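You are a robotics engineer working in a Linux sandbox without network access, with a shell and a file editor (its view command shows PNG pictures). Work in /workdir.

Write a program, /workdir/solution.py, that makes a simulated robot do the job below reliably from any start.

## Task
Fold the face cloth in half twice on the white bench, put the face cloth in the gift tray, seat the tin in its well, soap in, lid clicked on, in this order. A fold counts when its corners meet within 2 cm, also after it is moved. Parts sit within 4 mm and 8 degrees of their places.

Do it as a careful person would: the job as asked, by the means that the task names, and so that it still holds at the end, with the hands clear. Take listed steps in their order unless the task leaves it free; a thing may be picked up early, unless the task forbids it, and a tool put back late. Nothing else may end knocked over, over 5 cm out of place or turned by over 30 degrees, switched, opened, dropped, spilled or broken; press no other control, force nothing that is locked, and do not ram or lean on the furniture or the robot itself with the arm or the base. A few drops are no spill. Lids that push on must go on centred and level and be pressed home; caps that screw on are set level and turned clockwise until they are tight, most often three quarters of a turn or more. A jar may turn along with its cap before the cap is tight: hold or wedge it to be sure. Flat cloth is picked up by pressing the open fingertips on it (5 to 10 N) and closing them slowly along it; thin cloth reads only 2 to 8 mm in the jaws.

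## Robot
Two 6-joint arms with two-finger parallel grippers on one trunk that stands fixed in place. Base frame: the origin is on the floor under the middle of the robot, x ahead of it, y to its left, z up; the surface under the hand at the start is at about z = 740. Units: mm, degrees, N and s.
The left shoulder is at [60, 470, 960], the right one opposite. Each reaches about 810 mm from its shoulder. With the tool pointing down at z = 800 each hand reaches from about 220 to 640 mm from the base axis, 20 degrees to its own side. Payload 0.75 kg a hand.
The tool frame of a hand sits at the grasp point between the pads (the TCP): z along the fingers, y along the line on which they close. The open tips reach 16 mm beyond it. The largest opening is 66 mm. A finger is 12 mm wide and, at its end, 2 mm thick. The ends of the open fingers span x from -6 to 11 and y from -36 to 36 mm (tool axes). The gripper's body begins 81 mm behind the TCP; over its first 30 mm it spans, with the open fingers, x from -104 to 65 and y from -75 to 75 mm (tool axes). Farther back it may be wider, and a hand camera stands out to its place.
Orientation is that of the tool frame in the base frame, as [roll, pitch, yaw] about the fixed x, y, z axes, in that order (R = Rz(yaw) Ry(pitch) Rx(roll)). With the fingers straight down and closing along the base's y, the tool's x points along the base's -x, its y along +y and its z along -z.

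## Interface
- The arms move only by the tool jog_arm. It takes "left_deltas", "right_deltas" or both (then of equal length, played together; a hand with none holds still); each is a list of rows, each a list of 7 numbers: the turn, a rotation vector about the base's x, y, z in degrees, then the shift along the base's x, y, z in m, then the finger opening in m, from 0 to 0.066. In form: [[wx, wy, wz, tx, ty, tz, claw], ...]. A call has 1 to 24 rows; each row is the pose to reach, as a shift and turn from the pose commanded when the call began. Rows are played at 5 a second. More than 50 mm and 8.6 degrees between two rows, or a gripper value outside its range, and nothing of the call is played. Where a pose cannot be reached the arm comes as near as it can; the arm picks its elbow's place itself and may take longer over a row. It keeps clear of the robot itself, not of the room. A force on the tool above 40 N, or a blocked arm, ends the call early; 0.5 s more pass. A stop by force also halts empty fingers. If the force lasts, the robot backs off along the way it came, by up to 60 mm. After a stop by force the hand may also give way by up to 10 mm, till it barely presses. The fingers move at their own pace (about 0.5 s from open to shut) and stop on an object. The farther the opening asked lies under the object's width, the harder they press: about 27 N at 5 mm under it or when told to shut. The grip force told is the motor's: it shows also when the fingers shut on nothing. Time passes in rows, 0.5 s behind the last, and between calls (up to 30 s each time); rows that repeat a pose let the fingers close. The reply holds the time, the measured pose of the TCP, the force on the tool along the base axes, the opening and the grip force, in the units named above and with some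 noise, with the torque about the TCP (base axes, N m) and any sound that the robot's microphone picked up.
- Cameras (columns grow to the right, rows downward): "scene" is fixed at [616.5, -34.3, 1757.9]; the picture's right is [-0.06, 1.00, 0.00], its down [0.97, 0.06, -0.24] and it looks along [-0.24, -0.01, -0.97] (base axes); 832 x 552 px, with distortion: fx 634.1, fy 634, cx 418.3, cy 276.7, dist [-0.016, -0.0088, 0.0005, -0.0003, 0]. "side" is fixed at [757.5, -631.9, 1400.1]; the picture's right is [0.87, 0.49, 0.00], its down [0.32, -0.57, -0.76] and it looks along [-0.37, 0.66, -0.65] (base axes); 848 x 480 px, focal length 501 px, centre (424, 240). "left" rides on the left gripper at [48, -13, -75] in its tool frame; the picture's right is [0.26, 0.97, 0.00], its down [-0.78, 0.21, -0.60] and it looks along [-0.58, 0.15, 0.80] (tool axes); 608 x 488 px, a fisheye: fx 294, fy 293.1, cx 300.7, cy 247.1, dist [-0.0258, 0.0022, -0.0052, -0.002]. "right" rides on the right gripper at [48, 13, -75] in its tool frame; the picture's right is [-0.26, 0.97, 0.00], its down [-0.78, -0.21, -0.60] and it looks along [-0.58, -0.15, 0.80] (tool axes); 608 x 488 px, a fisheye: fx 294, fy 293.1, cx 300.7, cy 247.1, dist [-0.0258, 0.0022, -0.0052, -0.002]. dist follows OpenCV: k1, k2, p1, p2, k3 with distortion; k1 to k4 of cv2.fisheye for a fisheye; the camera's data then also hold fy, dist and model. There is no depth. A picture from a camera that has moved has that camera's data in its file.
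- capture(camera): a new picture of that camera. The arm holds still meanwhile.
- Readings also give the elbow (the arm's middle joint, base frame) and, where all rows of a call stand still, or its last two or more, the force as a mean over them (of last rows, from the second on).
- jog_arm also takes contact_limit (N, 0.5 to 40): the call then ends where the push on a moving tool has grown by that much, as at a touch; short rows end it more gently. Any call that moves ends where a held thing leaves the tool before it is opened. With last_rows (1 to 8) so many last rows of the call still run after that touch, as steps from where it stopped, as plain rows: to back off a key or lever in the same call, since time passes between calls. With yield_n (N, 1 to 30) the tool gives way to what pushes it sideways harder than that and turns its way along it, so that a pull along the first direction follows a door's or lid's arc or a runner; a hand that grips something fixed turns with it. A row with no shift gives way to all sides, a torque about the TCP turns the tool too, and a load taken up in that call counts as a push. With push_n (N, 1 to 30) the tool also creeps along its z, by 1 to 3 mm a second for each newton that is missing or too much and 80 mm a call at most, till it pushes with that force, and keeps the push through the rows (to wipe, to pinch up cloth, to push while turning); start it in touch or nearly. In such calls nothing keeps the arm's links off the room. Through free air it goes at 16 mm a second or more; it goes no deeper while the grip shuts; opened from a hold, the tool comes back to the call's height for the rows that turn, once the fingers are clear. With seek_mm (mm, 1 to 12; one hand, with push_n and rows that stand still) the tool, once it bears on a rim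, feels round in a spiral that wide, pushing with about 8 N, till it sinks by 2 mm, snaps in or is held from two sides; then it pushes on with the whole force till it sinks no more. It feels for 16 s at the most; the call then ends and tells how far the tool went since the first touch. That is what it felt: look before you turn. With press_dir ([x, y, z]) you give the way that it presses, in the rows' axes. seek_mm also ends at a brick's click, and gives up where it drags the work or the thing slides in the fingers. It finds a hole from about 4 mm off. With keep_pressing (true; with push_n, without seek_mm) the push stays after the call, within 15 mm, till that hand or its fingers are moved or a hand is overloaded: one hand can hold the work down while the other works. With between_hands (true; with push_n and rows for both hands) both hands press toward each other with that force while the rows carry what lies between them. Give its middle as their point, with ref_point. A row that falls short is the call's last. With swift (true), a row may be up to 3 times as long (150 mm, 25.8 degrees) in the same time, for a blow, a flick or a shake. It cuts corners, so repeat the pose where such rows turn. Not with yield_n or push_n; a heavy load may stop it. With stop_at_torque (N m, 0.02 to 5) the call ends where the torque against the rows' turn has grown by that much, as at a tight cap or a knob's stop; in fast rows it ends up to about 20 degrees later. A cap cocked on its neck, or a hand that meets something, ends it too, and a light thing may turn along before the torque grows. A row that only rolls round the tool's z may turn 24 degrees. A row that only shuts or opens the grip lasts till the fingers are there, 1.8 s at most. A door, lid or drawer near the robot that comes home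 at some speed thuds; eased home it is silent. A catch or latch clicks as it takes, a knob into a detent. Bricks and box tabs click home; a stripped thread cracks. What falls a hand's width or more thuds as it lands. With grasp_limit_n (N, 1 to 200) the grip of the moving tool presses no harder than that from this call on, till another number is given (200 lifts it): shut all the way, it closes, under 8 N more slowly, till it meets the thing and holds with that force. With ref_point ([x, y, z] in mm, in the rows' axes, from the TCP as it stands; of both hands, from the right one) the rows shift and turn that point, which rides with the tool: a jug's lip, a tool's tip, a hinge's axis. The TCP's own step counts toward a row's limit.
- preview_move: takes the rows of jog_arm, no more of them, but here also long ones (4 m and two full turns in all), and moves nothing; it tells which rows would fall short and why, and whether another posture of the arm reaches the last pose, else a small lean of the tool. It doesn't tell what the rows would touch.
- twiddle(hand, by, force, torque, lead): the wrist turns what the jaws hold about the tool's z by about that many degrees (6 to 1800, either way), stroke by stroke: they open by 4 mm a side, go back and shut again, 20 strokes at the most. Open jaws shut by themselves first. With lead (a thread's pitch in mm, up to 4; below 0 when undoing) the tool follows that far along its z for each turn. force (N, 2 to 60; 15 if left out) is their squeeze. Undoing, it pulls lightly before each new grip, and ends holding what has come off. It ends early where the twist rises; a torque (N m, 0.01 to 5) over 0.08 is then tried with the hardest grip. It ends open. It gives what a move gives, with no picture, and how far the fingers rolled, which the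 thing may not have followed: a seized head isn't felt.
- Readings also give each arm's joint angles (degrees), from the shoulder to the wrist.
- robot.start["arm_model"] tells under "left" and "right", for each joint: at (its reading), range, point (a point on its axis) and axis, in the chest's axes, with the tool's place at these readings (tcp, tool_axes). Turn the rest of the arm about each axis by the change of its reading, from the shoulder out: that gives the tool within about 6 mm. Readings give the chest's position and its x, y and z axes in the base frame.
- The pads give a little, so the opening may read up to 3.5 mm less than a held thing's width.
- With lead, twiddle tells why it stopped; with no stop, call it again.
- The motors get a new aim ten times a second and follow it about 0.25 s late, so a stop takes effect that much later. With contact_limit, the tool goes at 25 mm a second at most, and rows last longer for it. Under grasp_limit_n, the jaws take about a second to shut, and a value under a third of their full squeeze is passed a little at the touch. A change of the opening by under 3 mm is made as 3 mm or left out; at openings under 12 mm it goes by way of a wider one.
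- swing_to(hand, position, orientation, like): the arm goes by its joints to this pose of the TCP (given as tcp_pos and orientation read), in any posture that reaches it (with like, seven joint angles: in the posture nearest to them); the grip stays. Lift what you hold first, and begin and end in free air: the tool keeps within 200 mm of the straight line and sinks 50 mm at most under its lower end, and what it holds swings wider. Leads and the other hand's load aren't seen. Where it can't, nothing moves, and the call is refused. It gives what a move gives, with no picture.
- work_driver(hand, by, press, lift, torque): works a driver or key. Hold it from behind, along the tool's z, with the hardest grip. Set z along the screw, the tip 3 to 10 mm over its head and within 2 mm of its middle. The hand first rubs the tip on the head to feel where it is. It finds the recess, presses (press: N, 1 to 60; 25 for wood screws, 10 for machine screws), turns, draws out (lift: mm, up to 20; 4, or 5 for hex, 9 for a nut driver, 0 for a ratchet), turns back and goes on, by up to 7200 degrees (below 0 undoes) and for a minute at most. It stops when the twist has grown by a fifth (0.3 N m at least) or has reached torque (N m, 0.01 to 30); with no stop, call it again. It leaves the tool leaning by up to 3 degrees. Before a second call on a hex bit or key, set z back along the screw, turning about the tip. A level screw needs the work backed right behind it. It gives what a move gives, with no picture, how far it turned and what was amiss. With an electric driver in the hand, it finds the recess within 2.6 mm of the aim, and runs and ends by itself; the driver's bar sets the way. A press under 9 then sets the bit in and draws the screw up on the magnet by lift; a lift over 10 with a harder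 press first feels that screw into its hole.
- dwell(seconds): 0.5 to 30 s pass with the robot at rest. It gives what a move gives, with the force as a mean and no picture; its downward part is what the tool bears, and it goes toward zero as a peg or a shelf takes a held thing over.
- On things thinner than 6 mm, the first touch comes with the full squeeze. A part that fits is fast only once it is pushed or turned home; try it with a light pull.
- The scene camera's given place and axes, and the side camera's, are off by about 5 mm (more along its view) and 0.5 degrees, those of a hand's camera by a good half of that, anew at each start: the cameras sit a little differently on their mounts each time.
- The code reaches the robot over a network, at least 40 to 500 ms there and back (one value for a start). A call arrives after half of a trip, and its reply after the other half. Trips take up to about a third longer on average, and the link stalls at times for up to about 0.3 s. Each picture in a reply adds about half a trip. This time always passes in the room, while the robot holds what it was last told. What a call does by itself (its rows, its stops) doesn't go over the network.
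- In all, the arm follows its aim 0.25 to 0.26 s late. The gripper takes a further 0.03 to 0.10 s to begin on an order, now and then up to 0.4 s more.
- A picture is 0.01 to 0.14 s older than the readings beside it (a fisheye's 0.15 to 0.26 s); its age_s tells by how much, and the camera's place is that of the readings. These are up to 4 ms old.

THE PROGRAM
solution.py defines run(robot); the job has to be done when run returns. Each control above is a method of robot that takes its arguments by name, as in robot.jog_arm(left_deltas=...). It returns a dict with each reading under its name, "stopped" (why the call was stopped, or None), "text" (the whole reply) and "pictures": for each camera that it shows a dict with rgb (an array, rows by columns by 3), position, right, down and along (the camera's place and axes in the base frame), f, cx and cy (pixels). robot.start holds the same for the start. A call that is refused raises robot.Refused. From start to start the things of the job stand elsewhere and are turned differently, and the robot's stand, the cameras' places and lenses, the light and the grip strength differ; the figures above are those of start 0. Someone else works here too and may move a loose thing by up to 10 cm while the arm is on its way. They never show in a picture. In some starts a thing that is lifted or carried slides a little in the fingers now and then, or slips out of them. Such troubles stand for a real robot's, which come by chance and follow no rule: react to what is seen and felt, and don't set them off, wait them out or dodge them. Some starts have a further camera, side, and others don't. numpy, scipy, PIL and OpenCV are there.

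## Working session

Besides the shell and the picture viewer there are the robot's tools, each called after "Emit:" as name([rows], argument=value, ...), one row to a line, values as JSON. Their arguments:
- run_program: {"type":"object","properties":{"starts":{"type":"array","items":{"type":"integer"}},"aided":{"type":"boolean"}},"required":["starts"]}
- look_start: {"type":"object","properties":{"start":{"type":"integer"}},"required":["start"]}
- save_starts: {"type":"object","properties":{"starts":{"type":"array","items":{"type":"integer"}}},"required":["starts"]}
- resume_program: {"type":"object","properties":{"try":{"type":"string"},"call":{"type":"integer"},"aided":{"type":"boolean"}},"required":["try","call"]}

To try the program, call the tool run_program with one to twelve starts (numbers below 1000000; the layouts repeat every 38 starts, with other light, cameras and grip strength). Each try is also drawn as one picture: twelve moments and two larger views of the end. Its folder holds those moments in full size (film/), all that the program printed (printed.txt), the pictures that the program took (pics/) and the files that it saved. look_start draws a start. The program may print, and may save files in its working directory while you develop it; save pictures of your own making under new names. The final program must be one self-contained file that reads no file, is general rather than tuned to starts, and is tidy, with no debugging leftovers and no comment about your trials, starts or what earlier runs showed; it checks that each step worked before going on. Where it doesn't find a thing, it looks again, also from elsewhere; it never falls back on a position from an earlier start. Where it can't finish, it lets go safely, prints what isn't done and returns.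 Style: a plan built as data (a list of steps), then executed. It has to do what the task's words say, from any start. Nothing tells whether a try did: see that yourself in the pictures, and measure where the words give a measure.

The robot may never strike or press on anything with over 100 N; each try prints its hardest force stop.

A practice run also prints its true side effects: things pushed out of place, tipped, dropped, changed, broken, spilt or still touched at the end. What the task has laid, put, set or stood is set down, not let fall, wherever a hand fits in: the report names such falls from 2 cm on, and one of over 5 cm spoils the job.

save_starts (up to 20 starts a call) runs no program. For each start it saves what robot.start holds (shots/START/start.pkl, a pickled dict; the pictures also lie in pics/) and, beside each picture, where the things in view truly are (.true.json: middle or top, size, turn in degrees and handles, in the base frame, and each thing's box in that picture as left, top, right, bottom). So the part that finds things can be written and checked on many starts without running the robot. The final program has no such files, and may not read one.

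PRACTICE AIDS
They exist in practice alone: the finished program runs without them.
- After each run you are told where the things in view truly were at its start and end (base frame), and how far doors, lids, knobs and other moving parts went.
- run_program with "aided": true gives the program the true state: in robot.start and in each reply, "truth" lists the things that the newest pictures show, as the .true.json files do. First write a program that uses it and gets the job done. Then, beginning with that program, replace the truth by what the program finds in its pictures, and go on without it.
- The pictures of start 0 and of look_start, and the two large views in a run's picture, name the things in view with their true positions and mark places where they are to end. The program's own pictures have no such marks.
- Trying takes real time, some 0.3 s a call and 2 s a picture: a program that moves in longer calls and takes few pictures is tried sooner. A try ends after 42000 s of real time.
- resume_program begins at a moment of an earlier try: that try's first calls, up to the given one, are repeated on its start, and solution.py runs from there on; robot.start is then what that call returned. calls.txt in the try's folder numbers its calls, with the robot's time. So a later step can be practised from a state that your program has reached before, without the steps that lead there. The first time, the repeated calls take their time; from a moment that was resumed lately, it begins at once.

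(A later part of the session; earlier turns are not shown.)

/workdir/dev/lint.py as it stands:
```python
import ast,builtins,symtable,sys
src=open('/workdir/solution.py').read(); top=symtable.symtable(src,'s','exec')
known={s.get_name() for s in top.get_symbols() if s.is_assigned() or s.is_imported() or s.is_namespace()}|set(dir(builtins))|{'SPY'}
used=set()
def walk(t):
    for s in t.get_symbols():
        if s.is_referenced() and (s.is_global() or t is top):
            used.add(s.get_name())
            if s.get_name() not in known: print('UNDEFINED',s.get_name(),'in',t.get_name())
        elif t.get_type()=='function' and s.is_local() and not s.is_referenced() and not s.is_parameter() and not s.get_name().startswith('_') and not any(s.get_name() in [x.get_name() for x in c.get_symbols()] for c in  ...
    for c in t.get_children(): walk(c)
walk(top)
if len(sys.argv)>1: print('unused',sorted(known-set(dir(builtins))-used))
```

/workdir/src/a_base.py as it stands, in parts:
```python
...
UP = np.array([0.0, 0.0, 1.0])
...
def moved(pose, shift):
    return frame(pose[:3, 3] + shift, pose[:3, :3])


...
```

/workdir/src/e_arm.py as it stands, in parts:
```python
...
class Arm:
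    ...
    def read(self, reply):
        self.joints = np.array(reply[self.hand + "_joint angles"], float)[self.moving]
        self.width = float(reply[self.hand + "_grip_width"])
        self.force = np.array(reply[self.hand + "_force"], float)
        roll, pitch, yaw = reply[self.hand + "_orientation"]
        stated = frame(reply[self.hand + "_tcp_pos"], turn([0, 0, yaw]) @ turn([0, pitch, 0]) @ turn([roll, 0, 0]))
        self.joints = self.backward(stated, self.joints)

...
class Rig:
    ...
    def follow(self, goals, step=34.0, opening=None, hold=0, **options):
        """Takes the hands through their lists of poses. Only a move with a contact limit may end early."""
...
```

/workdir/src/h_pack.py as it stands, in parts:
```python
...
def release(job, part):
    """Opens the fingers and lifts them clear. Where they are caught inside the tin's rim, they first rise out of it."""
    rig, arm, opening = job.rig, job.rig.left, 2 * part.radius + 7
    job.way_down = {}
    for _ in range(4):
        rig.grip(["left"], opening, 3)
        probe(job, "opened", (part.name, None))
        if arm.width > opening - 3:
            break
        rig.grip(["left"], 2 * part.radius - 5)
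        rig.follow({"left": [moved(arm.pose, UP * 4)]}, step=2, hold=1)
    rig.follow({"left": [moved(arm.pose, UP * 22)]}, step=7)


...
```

```bash
cd /workdir; cat src/a_base.py src/e_arm.py src/y_plan.py; cat dev/x32.py; cat dev/build.sh
```

```text
"""Folds a face cloth twice, lays it in a gift tray and packs a soap tin beside it.

Lengths are in mm, angles in degrees and forces in N. A pose is a 4 x 4 matrix.
The world frame is the base frame, with its height tied to the bench top.
"""
import copy
from collections import namedtuple
from contextlib import suppress

import cv2
import numpy as np

BENCH = 740.0
WORK_AREA = (170.0, 930.0, -620.0, 640.0)   # x from, x to, y from, y to
UP = np.array([0.0, 0.0, 1.0])
HANDS = ("left", "right")
SIDE = {"left": 1, "right": -1}
EDGE_SLOPE = 0.008                          # least change per pixel that counts as an edge

OPEN = 66.0
FINGERTIPS = (5.5, 0.0, 16.0)               # in the tool frame
WRIST = (0.0, 0.0, -200.0)
REACH = 584.0                               # from shoulder to wrist
PLAY = np.array([0.2, 0.58, 0.44, 0.07, 0.09, 0.12])   # by how much each joint trails its command

# The tray in its own frame: x runs toward the end with the well.
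TRAY_HALF = (151.0, 111.0)
TRAY_WALL, TRAY_HEIGHT, TRAY_FLOOR = 6.0, 28.0, 5.0
DIVIDER_X, BLOCK_HEIGHT = 70.0, 15.0
WELL_X, WELL_RADIUS = 112.0, 26.6
COMPARTMENT_X = -37.5
TIN_TOP = 33.0                              # above the bench, when seated
TIN_BORE = 24.7                             # radius
LID_RISE = 3.2                              # of the lid's top above the tin's, when clicked on
LID_RING = (18.0, 22.0)                     # radii of the gold ring on the lid


class Trouble(Exception):
    """A step did not go as meant and has to be begun anew."""


class Undone(Trouble):
    """The step before this one has to be done again."""


# ---------------------------------------------------------------- geometry

def unit(vector):
    vector = np.asarray(vector, float)
    return vector / np.linalg.norm(vector, axis=-1, keepdims=True)


def heading(azimuth):
    return np.array([np.cos(np.radians(azimuth)), np.sin(np.radians(azimuth)), 0.0])


def azimuth_of(vector):
    return float(np.degrees(np.arctan2(vector[1], vector[0])))


def wrapped(angle):
    return (angle + 180.0) % 360.0 - 180.0


def level(point, height):
    return np.array([point[0], point[1], height], float)


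def turn(vector):
    return cv2.Rodrigues(np.radians(np.asarray(vector, float)))[0]


def turn_vector(rotation):
    skew = (rotation - rotation.T)[[2, 0, 1], [1, 2, 0]] / 2
    sine = np.linalg.norm(skew)
    return skew * np.degrees(np.arctan2(sine, (np.trace(rotation) - 1) / 2)) / max(sine, 1e-12)


def frame(position=(0, 0, 0), rotation=np.eye(3)):
    pose = np.eye(4)
    pose[:3, :3], pose[:3, 3] = rotation, position
    return pose


def inverse(pose):
    return frame(-pose[:3, 3] @ pose[:3, :3], pose[:3, :3].T)


def place(pose, points):
    return np.asarray(points, float) @ pose[:3, :3].T + pose[:3, 3]


def nudged(pose, step, pivot=None):
    """The pose shifted by step[:3] and turned by step[3:] about the pivot or its own origin."""
    pivot, rotation = pose[:3, 3] if pivot is None else pivot, turn(step[3:])
    return frame(pivot + rotation @ (pose[:3, 3] - pivot) + step[:3], rotation @ pose[:3, :3])


def moved(pose, shift):
    return frame(pose[:3, 3] + shift, pose[:3, :3])


def step_between(start, end):
    return np.r_[end[:3, 3] - start[:3, 3], turn_vector(end[:3, :3] @ start[:3, :3].T)]


def solve(misfit, guess, spread, scale, rounds=4):
    """Robust least squares for unknowns that are expected within spread of zero."""
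    x, spread = np.array(guess, float), np.asarray(spread, float)
    for _ in range(rounds):
        error = misfit(x)
        slopes = np.array([(misfit(x + dx) - error) / 1e-3 for dx in np.eye(len(x)) * 1e-3])
        weighted = slopes / (1 + (error / scale) ** 2)
        x -= np.linalg.solve(weighted @ slopes.T + np.diag(spread ** -2.0), weighted @ error + x / spread ** 2)
    return x


# ---------------------------------------------------------------- the arms

def tool_pose(target, azimuth, lean=0.0, roll=0.0, point=(0, 0, 0)):
    """Puts a point of the tool frame on the target, with the hand facing the azimuth.

    lean swings the fingertips forward about the line on which they close, roll swings them to the left.
    """
    rotation = turn(UP * azimuth) @ turn([roll, 0, 0]) @ turn([0, -lean, 0]) @ np.diag([-1.0, 1.0, -1.0])
    return frame(target - rotation @ np.asarray(point, float), rotation)


def waypoints(start, goals, step, swing):
    """Poses of each hand in equally many even steps from start through the goals."""
    poses = {hand: [] for hand in goals}
    for ends in zip(*goals.values()):
        ends = dict(zip(goals, ends))
        gaps = {hand: step_between(start[hand], ends[hand]) for hand in goals}
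        count = int(max(max(np.linalg.norm(gap[:3]) / step, np.linalg.norm(gap[3:]) / swing) for gap in gaps.values())) + 1
        for hand in goals:
            poses[hand] += [nudged(start[hand], gaps[hand] * (k + 1) / count) for k in range(count)]
        start = ends
    return poses


class Arm:
    """An arm's joints, with what is learnt about where its tool and camera truly are."""

    def __init__(self, hand, start):
        model = start["arm_model"][hand]
        chest = frame(start["chest position"], np.array(start["chest axes"], float).T)
        self.hand = hand
        self.moving = [i for i, axis in enumerate(model["axis"]) if np.any(axis)]
        self.rest = np.array(model["at"], float)[self.moving]
        self.limits = np.array(model["range"], float)[self.moving]
        self.points = place(chest, model["point"])[self.moving]
        self.axes = unit(np.array(model["axis"], float)[self.moving]) @ chest[:3, :3].T
        u, _, v = np.linalg.svd(np.array(model["tool_axes"], float).T)
        self.rest_pose = chest @ frame(model["tcp"], u @ v)
        self.shoulder = self.points[1]
        self.offsets, self.shift, self.lead = np.zeros(6), np.zeros(3), np.zeros(6)
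        self.read(start)
        self.opening = float(np.clip(self.width, 0, OPEN))
        self.stated_mount = self.mount = inverse(self.forward(self.joints)[0]) @ stated_pose(start["pictures"][hand])

    def read(self, reply):
        self.joints = np.array(reply[self.hand + "_joint angles"], float)[self.moving]
        self.width = float(reply[self.hand + "_grip_width"])
        self.force = np.array(reply[self.hand + "_force"], float)
        roll, pitch, yaw = reply[self.hand + "_orientation"]
        stated = frame(reply[self.hand + "_tcp_pos"], turn([0, 0, yaw]) @ turn([0, pitch, 0]) @ turn([roll, 0, 0]))
        self.joints = self.backward(stated, self.joints)

    def forward(self, joints):
        """The tool pose by the arm's model, and its change per degree of each joint."""
        chain, axes, points = np.eye(4), [], []
        for axis, point, angle in zip(self.axes, self.points, joints - self.rest):
            axes.append(chain[:3, :3] @ axis)
            points.append(place(chain, point))
            rotation = turn(axis * angle)
            chain = chain @ frame(point - rotation @ point, rotation)
        pose = chain @ self.rest_pose
        return pose, np.hstack([np.radians(np.cross(axes, pose[:3, 3] - points)), axes]).T

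    def backward(self, pose, joints):
        for _ in range(25):
            reached, slopes = self.forward(joints)
            gap = step_between(reached, pose)
            if np.abs(gap).max() < 0.005:
                break
            joints = joints + np.clip(np.linalg.solve(slopes.T @ slopes + 1e-3 * np.eye(6), slopes.T @ gap), -15, 15)
        return joints

    def true_pose(self, joints):
        return moved(self.forward(joints + self.offsets)[0], self.shift)

    @property
    def pose(self):
        return self.true_pose(self.joints)

    @property
    def tips(self):
        return place(self.pose, FINGERTIPS)

    def reaches(self, pose, spare=0.0):
        return np.linalg.norm(place(pose, WRIST) - self.shoulder) <= REACH - spare

    def toward(self, point):
        return azimuth_of(point - self.shoulder)

    def raised_to(self, height):
        """The present pose lifted to at least this height, and drawn in where the arm's length demands it."""
        pose = moved(self.pose, UP * max(0, height - self.pose[2, 3]))
        while not self.reaches(pose, -8):
            pose = moved(pose, -5 * heading(self.toward(pose[:3, 3])))
        return pose

    def least_lean(self, poses_at, least=0, most=45):
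        """The smallest lean at which all the poses that poses_at(lean) lists are within reach."""
        for lean in range(least, most + 1):
            if all(self.reaches(pose) for pose in poses_at(lean)):
                return lean
        raise Trouble("out of the %s hand's reach" % self.hand)

    def margin(self, goals):
        """By how many degrees the joints stay clear of their stops, and the wrist of being straight, on the way."""
        if not all(self.reaches(pose) for pose in goals):
            return -90.0
        joints = np.array([entry[1] for entry in self.commands(waypoints({0: self.pose}, {0: goals}, 60, 12)[0])])
        stops = np.minimum(joints - self.limits[:, 0], self.limits[:, 1] - joints).min()
        return min(2 * stops - 16, np.abs(joints[:, 4]).min() - 12)

    def commands(self, poses):
        """For each true pose: the command that leads every joint by its play, the joints and that lead."""
        joints, lead, plan = self.joints, self.lead, []
        for pose in poses:
            goal = self.backward(moved(pose, -self.shift), joints + self.offsets) - self.offsets
            joints, lead = goal, np.clip(lead + 12 * (goal - joints), -PLAY, PLAY)
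            plan.append((self.forward(joints + lead)[0], joints, lead))
        return plan


def reaching(arm, point, azimuth, least=0, roll=0.0):
    """The most upright pose within reach that has the fingertips on the point."""
    def pose(lean):
        return tool_pose(point, azimuth, lean, roll, FINGERTIPS)
    return pose(arm.least_lean(lambda lean: [pose(lean)], least))


def tilted_into_reach(arm, pose):
    """The pose tilted about its fingertips toward the shoulder, as far as the arm's length demands."""
    tips = place(pose, FINGERTIPS)
    axis = heading(arm.toward(tips) - 90)

    def tilted(angle):
        return nudged(pose, np.r_[0, 0, 0, axis * angle], tips)
    return tilted(arm.least_lean(lambda angle: [tilted(angle)]))


class Rig:
    """The robot, moved and seen through in the true world frame."""

    def __init__(self, robot):
        self.robot = robot
        self.arms = {hand: Arm(hand, robot.start) for hand in HANDS}
        self.left, self.right = self.arms["left"], self.arms["right"]
        self.sounds = ""
        self.fixed = {name: stated_pose(picture) for name, picture in robot.start["pictures"].items() if name not in HANDS}
        self.whites = {name: View(picture, stated_pose(picture)).white for name, picture in robot.start["pictures"].items()}

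    def jog(self, rows, **options):
        try:
            reply = self.robot.jog_arm(**{hand + "_deltas": rows[hand] for hand in rows}, **options)
        except self.robot.Refused as refusal:
            raise Trouble("move refused: %s" % refusal)
        for arm in self.arms.values():
            arm.read(reply)
        for hand in rows:
            self.arms[hand].opening = rows[hand][-1][6] * 1000
        self.sounds += str(reply.get("heard") or "")
        return reply

    def follow(self, goals, step=34.0, opening=None, hold=0, **options):
        """Takes the hands through their lists of poses. Only a move with a contact limit may end early."""
        poses = waypoints({hand: self.arms[hand].pose for hand in goals}, goals, step, 6.5)
        count = len(next(iter(poses.values())))
        plans = {hand: self.arms[hand].commands(poses[hand]) for hand in goals}
        before = {hand: self.arms[hand].forward(self.arms[hand].joints + self.arms[hand].lead)[0] for hand in goals}
        commands = waypoints(before, {hand: [entry[0] for entry in plans[hand]] for hand in goals}, 49.0, 8.4)
        for hand in goals:
            commands[hand] += commands[hand][-1:] * hold
        total = len(next(iter(commands.values())))
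        for first in range(0, total, 24):
            rows = {}
            for hand in goals:
                claw = (self.arms[hand].opening if opening is None else opening) / 1000
                steps = [step_between(before[hand], pose) for pose in commands[hand][first:first + 24]]
                rows[hand] = [[*map(float, gap[3:]), *map(float, gap[:3] / 1000), float(claw)] for gap in steps]
                before[hand] = commands[hand][first:first + 24][-1]
            reply = self.jog(rows, **options)
            if reply["stopped"]:
                break
        for hand in goals:
            _, joints, lead = plans[hand][count - 1]
            arm = self.arms[hand]
            arm.lead = np.clip(lead + (0 if reply["stopped"] else joints - arm.joints), -PLAY, PLAY)
        if reply["stopped"] and "contact_limit" not in options:
            raise Trouble("move stopped: %s" % reply["stopped"])
        return reply

    def trace(self, hand, poses, openings):
        """Plays one pose and one opening in each row."""
        arm = self.arms[hand]
        plan, before = arm.commands(poses), arm.forward(arm.joints + arm.lead)[0]
        for first in range(0, len(plan), 24):
            commands = [entry[0] for entry in plan[first:first + 24]]
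            steps = [step_between(before, command) for command in commands]
            self.jog({hand: [[*map(float, gap[3:]), *map(float, gap[:3] / 1000), float(opening / 1000)]
                             for gap, opening in zip(steps, openings[first:])]})
            before = commands[-1]
        arm.lead = plan[-1][2]

    def go(self, goals, within=3.0, tries=5, **options):
        """Follows the poses, then corrects until the hands are that close to the last ones."""
        self.follow(goals, **options)
        for _ in range(tries):
            off = {hand: poses[-1:] for hand, poses in goals.items() if self.distance(hand, poses[-1]) > within}
            if not off:
                return
            self.follow(off, hold=1)

    def settle(self, hand, pose, within=1.0, tries=4):
        """Comes down onto the pose with every joint running the same way each time, so that its play does not matter."""
        arm = self.arms[hand]
        above, goal = (entry[1] for entry in arm.commands([moved(pose, UP * 12), pose]))
        way = np.where(goal > above - 0.05, 1, -1)
        run_up = way * np.maximum(np.abs(goal - above), 2.8 * PLAY + 0.5)
        for _ in range(tries):
            self.follow({hand: [arm.true_pose(goal - run_up * share) for share in (1, 1, 0.7, 0.45, 0.25, 0.1, 0)]}, hold=2)
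            arm.lead = way * PLAY
            miss = arm.tips - place(pose, FINGERTIPS)
            if np.linalg.norm(miss * [1, 1, 0.4]) < within:
                break

    def sink(self, hand, depth):
        """Goes straight down from where the hand has settled, which keeps each joint on its side of its play."""
        claw = self.arms[hand].opening / 1000
        self.jog({hand: [[0.0] * 5 + [float(-depth * share / 1000), claw] for share in (0.25, 0.5, 0.75, 1, 1, 1)]})

    def distance(self, hand, pose):
        gap = step_between(self.arms[hand].pose, pose)
        return max(np.linalg.norm(gap[:3]), np.linalg.norm(gap[3:]))

    def grip(self, hands, opening, rows=2, **options):
        return self.jog({hand: [[0.0] * 6 + [opening / 1000]] * rows for hand in hands}, **options)

    def press(self, hand, force, openings):
        """Pushes down while the fingers go through the openings. The wrist gives outward under load, so the push is aimed inward."""
        arm = self.arms[hand]
        slant = np.radians(np.clip(75 - np.linalg.norm((arm.tips - arm.shoulder)[:2]) / 15, 0, 50))
        direction = -UP * np.cos(slant) - heading(arm.toward(arm.tips)) * np.sin(slant)
        for _ in range(4):
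            reply = self.jog({hand: [[0.0] * 6 + [opening / 1000] for opening in openings]}, grasp_limit_n=200,
                             push_n=float(max(force * np.cos(slant), 1)), press_dir=direction.tolist())
            if "left the tool" not in str(reply["stopped"]):
                break
            openings = openings[int(np.argmin(np.abs(np.subtract(openings, arm.width)))):]

    def look(self, camera, mask=True):
        picture = self.robot.capture(camera=camera)["pictures"][camera]
        if camera not in HANDS:
            return View(picture, self.fixed[camera], self.whites[camera])
        arm = self.arms[camera]
        arm.joints = arm.backward(stated_pose(picture) @ inverse(arm.stated_mount), arm.joints)
        view = View(picture, arm.pose @ arm.mount, self.whites[camera])
        for body in finger_bodies(arm.width) if mask else ():
            view.hide(place(arm.pose, body))
        return view


# ---------------------------------------------------------------- the plan

Step = namedtuple("Step", "name action check tries")

PLAN = [
    Step("get to know the left arm", calibrate_left, None, 4),
    Step("get to know the right arm", calibrate_right, None, 4),
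    Step("fold the cloth once", fold_away, cloth_is_halved, 4),
    Step("fold the cloth a second time", fold_across, cloth_is_quartered, 4),
    Step("lay the cloth in the tray", carry_cloth, cloth_is_in_tray, 4),
    Step("seat the tin in its well", seat_tin, tin_is_seated, 6),
    Step("put the soap in the tin", add_soap, soap_is_in, 6),
    Step("set the lid on the tin", set_lid, lid_is_set, 6),
    Step("click the lid on", click_lid, lid_has_clicked, 4),
]


def attempt(job, step):
    """Does a step once. Returns by how many steps that has brought the job on."""
    done = True
    for function in filter(None, (step.action, step.check)):
        try:
            done = function(job) or function is step.action
        except Trouble as trouble:
            print("%s: %s" % (step.name, trouble))
            job.let_go_safely()
            if isinstance(trouble, Undone):
                return -1
            done = False
    if not done:
        print("%s: not achieved in this attempt" % step.name)
    return int(done)


def carry_out(job, plan):
    """Works through the plan for as long as each step has tries left. Returns the steps that are not done."""
    tries, index = [step.tries for step in plan], 0
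    while index < len(plan) and tries[index]:
        tries[index] -= 1
        index += attempt(job, plan[index])
    return plan[index:]


def run(robot):
    job = Job(robot)
    not_done = carry_out(job, PLAN)
    job.let_go_safely()
    print("Not done: %s." % "; ".join(step.name for step in not_done) if not_done else "All done.")
def soap_deep(job):
    def enter(held, mouth):
        return lower(job, SOAP, held, mouth, job.rig.left.tips[2] - foot_of(job, SOAP, held)[2, 3] - P['gap']) > 3
    put_in(job, SOAP, enter)
def experiment(job):
    P['gap']=(0,-2,4.5)[layout()%3]
    prepare(job); job.free_spot=np.array([340.,-20,740])
    left=carry_out(job,[PLAN[5],PLAN[6]._replace(action=soap_deep)])
    print('gap',P['gap'],'opened',[round(p[3]) for p in SPY.extra['parts'] if p[0]=='opened'])
    if left: print('FAILED',left[0].name)
#!/bin/bash
# build.sh [experiment]  -> solution.py
cd /workdir
if [ -n "$1" ]; then cat src/[a-y]_*.py dev/hooks.py dev/$1.py > solution.py; else cat src/[a-y]_*.py | grep -vE '^\s*(probe|note)\(' > solution.py; fi
python3 -m py_compile solution.py && python3 dev/lint.py && wc -l solution.py
```

```bash
cd /workdir; grep -n -B12 -A14 "## opened soap" runs/059_start2474/out.txt | cut -c1-200 | head -90; sed -n '/^class Job/,/^def calibrate/p' src/f_cal.py
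```

```text
64-49 jog_arm t 78.3  l n4 [363.7 306.5 811. ] F[-0.2 -0.4 -5.1] w42.0 
65-50 jog_arm t 82.8  l n18 [563.7 198.8 813.7] F[-8.4  3.4  0.1] w42.0 
66-51 capture left
67-## held soap true [565.6 199.4 799. ] tilt 2 in tray [113.   0.  71.] tips-top [ -2.2   1.5 -13. ] fit-true [-0.7  1.4  0.4] tilt 1.9 sup 0.93 seen 0.72
68-52 jog_arm t 85.7  l n9 [565.1 200.8 798. ] F[ 1.4 -1.4  3.2] w42.0 
69-53 jog_arm t 88.3  l n10 [563.5 198.5 805.1] F[-0.2  1.2  1.3] w42.0 
70-54 capture left
71-## held soap true [565.6 198.4 790. ] tilt 0 in tray [114.   0.  62.] tips-top [ -1.7   1.7 -12.3] fit-true [-0.3  1.7  1.2] tilt 0.2 sup 0.93 seen 0.72
72-miss [-0.  -0.6  5.4] 0.2487873290727524 tray 0.8278688524590164 [0.2 0.7 0.1]
73-55 jog_arm t 90.6  l n6 [563.9 198.2 788.4] F[1.7 0.6 2.6] w42.0 
74-short 1.2510787638979082
75-56 jog_arm t 96.7  l n3 [564.3 198.2 788.7] F[-3.7  2.   4.7] w43.5 
76:## opened soap true [565.6 198.4 760. ] tilt 0 in tray [114.   0.  32.] tips-top [-0.6  1.6  1.3] nofit
77-57 jog_arm t 98.5  l n2 [564. 198. 788.] F[0.1 0.2 3. ] w38.7 
78-58 jog_arm t 99.9  l n4 [563.6 197.6 790.6] F[-0.9  0.4 -3.4] w38.7 
79-59 jog_arm t 101.4  l n3 [564.7 195.2 792.7] F[ 6.3 -4.1 -2.8] w50.4 
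80:## opened soap true [566.6 201.4 763. ] tilt 5 in tray [111.   0.  35.] tips-top [-1.2 -4.4  2.3] nofit
81-60 jog_arm t 102.9  l n4 [566.9 194.3 812.6] F[ 2.2 -1.1 -4.9] w50.7 
82-61 jog_arm t 104.1  l n3 [567.3 199.3 839.8] F[ 9.4 -5.7 -3.5] w65.7 
83-62 capture left
84-rim 0.12777777777777777 [-0.5  0.3 -1.8] 1.2886243774882908
85-63 jog_arm t 107.4  l n11 [344.8 474.6 984.7] F[ 5.2 -1.8 -0.8] w65.7 
86-64 capture scene
87-spot [566. 200. 767.]
88-65 jog_arm t 111.2  l n13 [562.3 200.7 849.7] F[-8.9  4.1  0.7] w65.7 
89-66 capture left
90-## spot soap true [574.6 208.4 815. ] tilt 11 in tray [104.   8.  87.] tips-top [-12.4  -5.5   6.5] nofit
91-spot [354. 532. 767.]
92-67 jog_arm t 115.4  l n11 [357.  527.2 864.2] F[ 5.9  0.9 -3.3] w65.7 
93-68 capture left
94-## spot soap true [371.6 534.4 829. ] tilt 16 in tray [-222. -195.  101.] tips-top [-16.   -6.1   6.9] nofit
class Job:
    """The robot and what is known about the work so far."""

    def __init__(self, robot):
        self.rig = Rig(robot)
        self.tray = self.scene = self.near_edge = None
        self.free_spot = None       # a place on the bench that is clear once the cloth has gone
        self.bottom_corner = None   # where the lowest of the folded cloth's four corners lies
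        self.way_down = {}          # for each hand that holds something: poses that lead to a place for putting it down
        self.let_go_at = {}         # for each part that was taken to the well: where its top was left

    def let_go_safely(self):
        """Sets down what the hands hold, opens them and takes them away."""
        rig, way_down, self.way_down = self.rig, self.way_down, {}
        with suppress(Trouble):
            for hand in way_down:
                rig.grip([hand], 0)
            if any(rig.arms[hand].width > 2 for hand in way_down):
                rig.follow({hand: [rig.arms[hand].raised_to(poses[0][2, 3])] + poses for hand, poses in way_down.items()}, step=16, hold=2)
        for hand, arm in rig.arms.items():
            with suppress(Trouble):
                rig.grip([hand], min(arm.width + 24, OPEN), 3)
                self.park([hand])

    def park(self, hands=HANDS):
        """Lifts the hands and takes them out to their own sides, clear of the work and of the cameras' view."""
        goals = {}
        for hand in hands:
            arm = self.rig.arms[hand]
            rest = tool_pose(level(arm.shoulder + [280, SIDE[hand] * 10, 0], BENCH + 230), 0)
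            if self.rig.distance(hand, rest) > 25:
                goals[hand] = [arm.raised_to(BENCH + 130), rest]
        if goals:
            self.rig.follow(goals, step=44, hold=1)

    def aim(self, hand, target, distance, swing=0.0, lean=10):
        """A pose within reach whose camera has the target in the free part of its picture."""
        arm = self.rig.arms[hand]
        for extra in range(0, 300, 20):
            for angle in range(lean, 51, 2):
                pose = tool_pose(target, arm.toward(target) + swing, angle,
                                 point=(30 - 0.22 * (distance + extra + 75), 0, distance + extra))
                if arm.reaches(pose, 8):
                    return pose
        raise Trouble("no view within reach")

    def overviews(self):
        """Views of the bench with the hands out of the way: from the scene camera, then from each hand."""
        self.park()
        self.scene = self.rig.look("scene")
        yield self.scene
        for hand in HANDS:
            self.rig.follow({hand: [self.aim(hand, np.array([520, SIDE[hand] * 170, BENCH]), 330)]}, step=44, hold=2)
            view = self.rig.look(hand)
            self.park([hand])
            yield view

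    def search(self, name, locate):
        for view in self.overviews():
            found = locate(view)
            if found is not None:
                return found
        raise Trouble("the %s was not found" % name)


def update_tray(job, scene):
    """Finds the tray anew where arm and cloth leave it in sight, and returns by how much it has moved."""
    covered = (scene.teal > 0.1) | ((scene.light < 0.4) & (scene.warm < 0.1))
    covered = cv2.dilate(cv2.morphologyEx(covered.astype(np.uint8), cv2.MORPH_OPEN, np.ones((4, 4))), np.ones((5, 5)))
    view, before = scene.posed(scene.pose), job.tray
    view.clear = scene.clear * (1 - covered)
    fit = find_tray(view, [15, 15, 0.5, 0.1, 0.1, 5], azimuth_of(job.tray[:3, 0]))
    if fit:
        job.tray = upright(fit.pose)
    return np.linalg.norm(step_between(before, job.tray))


def over_tray(job, point, margin=0.0):
    return np.all(np.abs(place(inverse(job.tray), point)[:2]) < np.add(TRAY_HALF, margin))


def sight(job, hand, target, locate):
    """Views a landmark from three sides. Returns the joints and its pose in the camera's frame for each.

    The fingers in these pictures show how the camera sits on the hand.
    """
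    rig, arm = job.rig, job.rig.arms[hand]
    views = []
    for swing, lean, distance in ((0, 20, 200), (25, 30, 230), (-25, 14, 220)):
        rig.follow({hand: [job.aim(hand, target, distance, swing, lean)]}, step=44, opening=OPEN, hold=2)
        views.append((rig.look(hand, mask=False), arm.joints))
    job.park([hand])
    fingers = fit_shape([view.posed(arm.stated_mount) for view, _ in views], finger_edges, np.eye(4),
                        [2.5] * 3 + [0.2] * 3, (28, 20, 12, 8, 5, 3, 2), arm.stated_mount[:3, 3])
    if fingers.support < 0.6:
        raise Trouble("the %s fingers were not recognised" % hand)
    arm.mount = inverse(fingers.pose) @ arm.stated_mount
    sightings = []
    for view, joints in views:
        view.pose = arm.true_pose(joints) @ arm.mount
        for body in finger_bodies(OPEN):
            view.hide(place(arm.true_pose(joints), body))
        fit = locate(view)
        if fit and fit.support > 0.55 and fit.seen > 0.4:
            sightings.append((joints, inverse(view.pose) @ fit.pose))
    if len(sightings) < 2:
        raise Trouble("the %s hand did not see its landmark" % hand)
    return sightings


def adjust(arm, sightings, landmark, freedom):
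    """Learns the arm's errors from sightings of a landmark on the bench, and returns where that truly lies."""
    mount = arm.mount

    def located(x):
        return nudged(landmark, np.array([x[0], x[1], 0, 0, 0, x[2]]))

    def misfit(x):
        arm.offsets, arm.shift, arm.mount = x[3:9], x[9:12], nudged(mount, x[12:])
        gaps = [step_between(arm.true_pose(joints) @ arm.mount @ seen, located(x)) for joints, seen in sightings]
        return (np.array(gaps) / [0.7, 0.7, 0.7, 0.2, 0.2, 0.2]).ravel()

    spread = freedom + [0.5, 0.4, 0.4, 2, 2, 2] + [3] * 3 + [0.4] * 3 + [0.2] * 3
    x = np.zeros(len(spread))
    for scale in (100, 10, 2):
        x = solve(misfit, x, spread, scale, rounds=3)
    if np.abs(misfit(x)).max() > 8:
        arm.offsets, arm.shift = np.zeros(6), np.zeros(3)
        raise Trouble("the %s hand's views do not agree" % arm.hand)
    return located(x)


def calibrate_left(job):
```

```bash
cd /workdir; python3 - <<'E'
p='src/h_pack.py'; s=open(p).read()
old='''        rig.follow({"left": [moved(arm.pose, UP * 4)]}, step=2, hold=1)
'''
new='''        rig.follow({"left": [moved(arm.pose, UP * 9)]}, step=3, hold=2)
'''
assert old in s
s=s.replace(old,new); open(p,'w').write(s)
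E
sed -i "s/P\['gap'\]=(0,-2,4.5)\[layout()%3\]/P['gap']=(1.5,-2,-2)[layout()%3]/" dev/x32.py
dev/build.sh x32
```

```text
1837 solution.py
```

Emit:
run_program(starts=[2512,2509,2510,2515,2518,2511,2514,2522], aided=true)

```text
start 2512: the program ran to its end; ended at 136 s after 71 calls; force stops 0; side effects: none; picture: runs/060_start2512/film.png
truly, at the start (base frame, mm): face cloth middle [502.0, -126.0, 743.0], its own corners [[343.0, 29.0, 743.0], [348.0, -273.0, 743.0], [651.0, -275.0, 743.0], [647.0, 27.0, 743.0]], 100% lying open; white bench top [680.0, 290.0, 740.0], turned -90.0 degrees; gift tray top [565.0, 348.0, 745.0], turned -90.0 degrees; gift tray middle [564.0, 311.0, 754.0], turned -90.0 degrees; soap tin middle [352.0, 421.0, 760.0], turned 68.0 degrees; round soap middle [366.0, 305.0, 758.0], turned 90.0 degrees; soap tin lid middle [331.0, 190.0, 752.0], turned 15.0 degrees; tin board middle [366.0, 305.0, 743.0], turned -90.0 degrees; folded yellow t-shirt middle [504.0, 656.0, 775.0], turned -89.0 degrees
truly, at the end (base frame, mm): face cloth middle [502.0, -126.0, 743.0], its own corners [[343.0, 29.0, 743.0], [348.0, -273.0, 743.0], [651.0, -275.0, 743.0], [647.0, 27.0, 743.0]], 100% lying open; white bench top [680.0, 290.0, 740.0], turned -90.0 degrees; gift tray top [564.0, 348.0, 745.0], turned -90.0 degrees; gift tray middle [564.0, 311.0, 754.0], turned -90.0 degrees; soap tin middle [564.0, 197.0, 759.0], turned 128.0 degrees; round soap middle [564.0, 197.0, 760.0], turned 33.0 degrees; soap tin lid middle [331.0, 190.0, 752.0], turned 15.0 degrees; tin board middle [366.0, 305.0, 743.0], turned -90.0 degrees
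gap -2 opened [59, 44, 51]

start 2509: the program ran to its end; ended at 161 s after 89 calls; force stops 0; side effects: none; picture: runs/060_start2509/film.png
truly, at the start (base frame, mm): face cloth middle [504.0, -229.0, 743.0], its own corners [[309.0, -124.0, 743.0], [396.0, -413.0, 743.0], [689.0, -330.0, 743.0], [601.0, -41.0, 743.0]], 100% lying open; white bench top [630.0, 140.0, 740.0], turned -90.0 degrees; gift tray top [532.0, 207.0, 745.0], turned -90.0 degrees; gift tray middle [532.0, 169.0, 754.0], turned -90.0 degrees; soap tin middle [289.0, 269.0, 760.0], turned 101.0 degrees; round soap middle [316.0, 155.0, 758.0], turned 90.0 degrees; soap tin lid middle [293.0, 33.0, 752.0], turned 10.0 degrees; tin board middle [316.0, 155.0, 743.0], turned -90.0 degrees; folded yellow t-shirt middle [454.0, 506.0, 775.0], turned -89.0 degrees; folded yellow t-shirt middle [471.0, 511.0, 755.0], turned -91.0 degrees; shirt board middle [460.0, 510.0, 743.0], turned -90.0 degrees
truly, at the end (base frame, mm): face cloth middle [504.0, -229.0, 743.0], its own corners [[309.0, -124.0, 743.0], [396.0, -413.0, 743.0], [689.0, -330.0, 743.0], [601.0, -41.0, 743.0]], 100% lying open; white bench top [630.0, 140.0, 740.0], turned -90.0 degrees; gift tray top [532.0, 206.0, 745.0], turned -90.0 degrees; gift tray middle [532.0, 169.0, 754.0], turned -90.0 degrees; soap tin middle [534.0, 56.0, 759.0], turned 38.0 degrees; round soap middle [534.0, 55.0, 760.0], turned 147.0 degrees; soap tin lid middle [293.0, 33.0, 752.0], turned 10.0 degrees; tin board middle [316.0, 155.0, 743.0], turned -90.0 degrees
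put the soap in the tin: the soap has moved
put the soap in the tin: not achieved in this attempt
gap -2 opened [59, 44, 51]

start 2510: the program ran to its end; ended at 120 s after 73 calls; force stops 0; side effects: none; picture: runs/060_start2510/film.png
truly, at the start (base frame, mm): face cloth middle [535.0, -55.0, 743.0], its own corners [[354.0, 73.0, 743.0], [406.0, -224.0, 743.0], [706.0, -178.0, 743.0], [654.0, 119.0, 743.0]], 100% lying open; white bench top [680.0, 290.0, 740.0], turned -90.0 degrees; gift tray top [560.0, 337.0, 745.0], turned -95.0 degrees; gift tray middle [557.0, 300.0, 754.0], turned -95.0 degrees; soap tin middle [366.0, 395.0, 760.0], turned 90.0 degrees; round soap middle [366.0, 305.0, 758.0], turned 90.0 degrees; soap tin lid middle [340.0, 192.0, 752.0], turned 126.0 degrees; tin board middle [366.0, 305.0, 743.0], turned -90.0 degrees; folded yellow t-shirt middle [503.0, 656.0, 775.0], turned -89.0 degrees; folded yellow t-shirt middle [520.0, 661.0, 755.0], turned -91.0 degrees; shirt board middle [510.0, 660.0, 743.0], turned -90.0 degrees
truly, at the end (base frame, mm): face cloth middle [535.0, -55.0, 743.0], its own corners [[354.0, 73.0, 743.0], [406.0, -224.0, 743.0], [706.0, -178.0, 743.0], [654.0, 119.0, 743.0]], 100% lying open; white bench top [680.0, 290.0, 740.0], turned -90.0 degrees; gift tray top [560.0, 338.0, 745.0], turned -95.0 degrees; gift tray middle [557.0, 300.0, 754.0], turned -95.0 degrees; soap tin middle [546.0, 188.0, 759.0], turned 154.0 degrees; round soap middle [546.0, 188.0, 760.0], turned 32.0 degrees; soap tin lid middle [340.0, 192.0, 752.0], turned 126.0 degrees; tin board middle [366.0, 305.0, 743.0], turned -90.0 degrees
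gap -2 opened [59, 43, 52]

start 2515: the program ran to its end; ended at 106 s after 64 calls; force stops 0; side effects: none; picture: runs/060_start2515/film.png
truly, at the start (base frame, mm): face cloth middle [561.0, -174.0, 743.0], its own corners [[403.0, -19.0, 743.0], [406.0, -321.0, 743.0], [710.0, -323.0, 743.0], [706.0, -21.0, 743.0]], 100% lying open; white bench top [680.0, 190.0, 740.0], turned -90.0 degrees; gift tray top [570.0, 228.0, 745.0], turned -99.0 degrees; gift tray middle [564.0, 191.0, 754.0], turned -99.0 degrees; soap tin middle [363.0, 274.0, 760.0], turned 89.0 degrees; round soap middle [361.0, 184.0, 758.0], turned 89.0 degrees; soap tin lid middle [316.0, 55.0, 750.0], turned -169.0 degrees; tin board middle [361.0, 184.0, 743.0], turned -91.0 degrees; folded yellow t-shirt middle [503.0, 556.0, 775.0], turned -89.0 degrees
truly, at the end (base frame, mm): face cloth middle [561.0, -174.0, 743.0], its own corners [[403.0, -19.0, 743.0], [406.0, -321.0, 743.0], [710.0, -323.0, 743.0], [706.0, -21.0, 743.0]], 100% lying open; white bench top [680.0, 190.0, 740.0], turned -90.0 degrees; gift tray top [569.0, 228.0, 745.0], turned -100.0 degrees; gift tray middle [563.0, 191.0, 754.0], turned -100.0 degrees; soap tin middle [544.0, 81.0, 759.0], turned 140.0 degrees; round soap middle [545.0, 80.0, 760.0], turned 151.0 degrees; soap tin lid middle [316.0, 55.0, 750.0], turned -169.0 degrees; tin board middle [361.0, 184.0, 743.0], turned -91.0 degrees
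gap -2 opened [59, 51]

start 2518: the program ran to its end; ended at 219 s after 106 calls; force stops 0; side effects: none; picture: runs/060_start2518/film.png
truly, at the start (base frame, mm): face cloth middle [541.0, -204.0, 743.0], its own corners [[408.0, -27.0, 743.0], [366.0, -326.0, 743.0], [666.0, -374.0, 743.0], [707.0, -75.0, 743.0]], 100% lying open; white bench top [680.0, 190.0, 740.0], turned -90.0 degrees; gift tray top [573.0, 240.0, 745.0], turned -90.0 degrees; gift tray middle [572.0, 203.0, 754.0], turned -90.0 degrees; soap tin middle [324.0, 330.0, 760.0], turned 124.0 degrees; round soap middle [366.0, 205.0, 758.0], turned 90.0 degrees; soap tin lid middle [343.0, 114.0, 752.0], turned -164.0 degrees; tin board middle [366.0, 205.0, 743.0], turned -90.0 degrees
truly, at the end (base frame, mm): face cloth middle [541.0, -204.0, 743.0], its own corners [[408.0, -27.0, 743.0], [366.0, -326.0, 743.0], [666.0, -374.0, 743.0], [707.0, -75.0, 743.0]], 100% lying open; white bench top [680.0, 190.0, 740.0], turned -90.0 degrees; gift tray top [573.0, 240.0, 745.0], turned -90.0 degrees; gift tray middle [572.0, 203.0, 754.0], turned -90.0 degrees; soap tin middle [571.0, 92.0, 759.0], turned -160.0 degrees; round soap middle [571.0, 92.0, 760.0], turned 153.0 degrees; soap tin lid middle [343.0, 114.0, 752.0], turned -164.0 degrees; tin board middle [366.0, 205.0, 743.0], turned -90.0 degrees
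put the soap in the tin: the soap has moved
put the soap in the tin: not achieved in this attempt
put the soap in the tin: move stopped: stopped in row 4 (left hand): the held thing left the tool; the commanded pose is now the measured one
put the soap in the tin: not achieved in this attempt
gap -2 opened [60, 44, 51]

start 2511: the program ran to its end; ended at 163 s after 86 calls; force stops 0; side effects: none; picture: runs/060_start2511/film.png
truly, at the start (base frame, mm): face cloth middle [547.0, -192.0, 743.0], its own corners [[358.0, -76.0, 743.0], [430.0, -370.0, 743.0], [726.0, -303.0, 743.0], [654.0, -10.0, 743.0]], 100% lying open; white bench top [680.0, 190.0, 740.0], turned -90.0 degrees; gift tray top [585.0, 233.0, 745.0], turned -105.0 degrees; gift tray middle [575.0, 197.0, 754.0], turned -105.0 degrees; soap tin middle [311.0, 336.0, 758.0], turned 29.0 degrees; round soap middle [366.0, 205.0, 758.0], turned 90.0 degrees; soap tin lid middle [332.0, 109.0, 752.0], turned -157.0 degrees; tin board middle [366.0, 205.0, 743.0], turned -90.0 degrees; folded yellow t-shirt middle [503.0, 556.0, 775.0], turned -89.0 degrees
truly, at the end (base frame, mm): face cloth middle [547.0, -192.0, 743.0], its own corners [[358.0, -76.0, 743.0], [430.0, -370.0, 743.0], [726.0, -303.0, 743.0], [654.0, -10.0, 743.0]], 100% lying open; white bench top [680.0, 190.0, 740.0], turned -90.0 degrees; gift tray top [585.0, 234.0, 745.0], turned -105.0 degrees; gift tray middle [575.0, 198.0, 754.0], turned -105.0 degrees; soap tin middle [545.0, 90.0, 759.0], turned 119.0 degrees; round soap middle [545.0, 91.0, 760.0], turned 148.0 degrees; soap tin lid middle [332.0, 109.0, 752.0], turned -157.0 degrees; tin board middle [366.0, 205.0, 743.0], turned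 -90.0 degrees
gap 1.5 opened [59, 44, 51]

start 2514: the program ran to its end; ended at 186 s after 89 calls; force stops 0; side effects: none; picture: runs/060_start2514/film.png
truly, at the start (base frame, mm): face cloth middle [519.0, -187.0, 743.0], its own corners [[384.0, -12.0, 743.0], [345.0, -311.0, 743.0], [646.0, -355.0, 743.0], [684.0, -56.0, 743.0]], 100% lying open; white bench top [680.0, 190.0, 740.0], turned -90.0 degrees; gift tray top [579.0, 236.0, 745.0], turned -94.0 degrees; gift tray middle [577.0, 199.0, 754.0], turned -94.0 degrees; soap tin middle [333.0, 311.0, 760.0], turned 63.0 degrees; round soap middle [366.0, 205.0, 758.0], turned 90.0 degrees; soap tin lid middle [315.0, 105.0, 751.0], turned 104.0 degrees; tin board middle [366.0, 205.0, 743.0], turned -90.0 degrees; folded yellow t-shirt middle [504.0, 556.0, 775.0], turned -89.0 degrees
truly, at the end (base frame, mm): face cloth middle [519.0, -187.0, 743.0], its own corners [[384.0, -12.0, 743.0], [345.0, -311.0, 743.0], [646.0, -355.0, 743.0], [684.0, -56.0, 743.0]], 100% lying open; white bench top [680.0, 190.0, 740.0], turned -90.0 degrees; gift tray top [578.0, 236.0, 745.0], turned -94.0 degrees; gift tray middle [576.0, 199.0, 754.0], turned -94.0 degrees; soap tin middle [568.0, 86.0, 759.0], turned 133.0 degrees; round soap middle [568.0, 85.0, 760.0], turned 157.0 degrees; soap tin lid middle [315.0, 105.0, 751.0], turned 104.0 degrees; tin board middle [366.0, 205.0, 743.0], turned -90.0 degrees
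put the soap in the tin: the soap has moved
put the soap in the tin: not achieved in this attempt
gap 1.5 opened [58, 44, 51]

start 2522: the program ran to its end; ended at 120 s after 74 calls; force stops 0; side effects: none; picture: runs/060_start2522/film.png
truly, at the start (base frame, mm): face cloth middle [570.0, -78.0, 743.0], its own corners [[424.0, 89.0, 743.0], [404.0, -212.0, 743.0], [707.0, -238.0, 743.0], [727.0, 63.0, 743.0]], 100% lying open; white bench top [730.0, 290.0, 740.0], turned -90.0 degrees; gift tray top [619.0, 330.0, 745.0], turned -83.0 degrees; gift tray middle [623.0, 293.0, 754.0], turned -83.0 degrees; soap tin middle [375.0, 446.0, 759.0], turned -20.0 degrees; round soap middle [416.0, 305.0, 758.0], turned 90.0 degrees; soap tin lid middle [383.0, 217.0, 752.0], turned -54.0 degrees; tin board middle [416.0, 305.0, 743.0], turned -90.0 degrees; folded yellow t-shirt middle [553.0, 656.0, 775.0], turned -89.0 degrees; folded yellow t-shirt middle [570.0, 661.0, 755.0], turned -91.0 degrees
truly, at the end (base frame, mm): face cloth middle [570.0, -78.0, 743.0], its own corners [[424.0, 89.0, 743.0], [404.0, -212.0, 743.0], [707.0, -238.0, 743.0], [727.0, 63.0, 743.0]], 100% lying open; white bench top [730.0, 290.0, 740.0], turned -90.0 degrees; gift tray top [619.0, 330.0, 745.0], turned -83.0 degrees; gift tray middle [623.0, 293.0, 754.0], turned -83.0 degrees; soap tin middle [637.0, 182.0, 759.0], turned -3.0 degrees; round soap middle [637.0, 183.0, 760.0], turned 146.0 degrees; soap tin lid middle [383.0, 217.0, 752.0], turned -54.0 degrees; tin board middle [416.0, 305.0, 743.0], turned -90.0 degrees
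gap -2 opened [59, 52]
```

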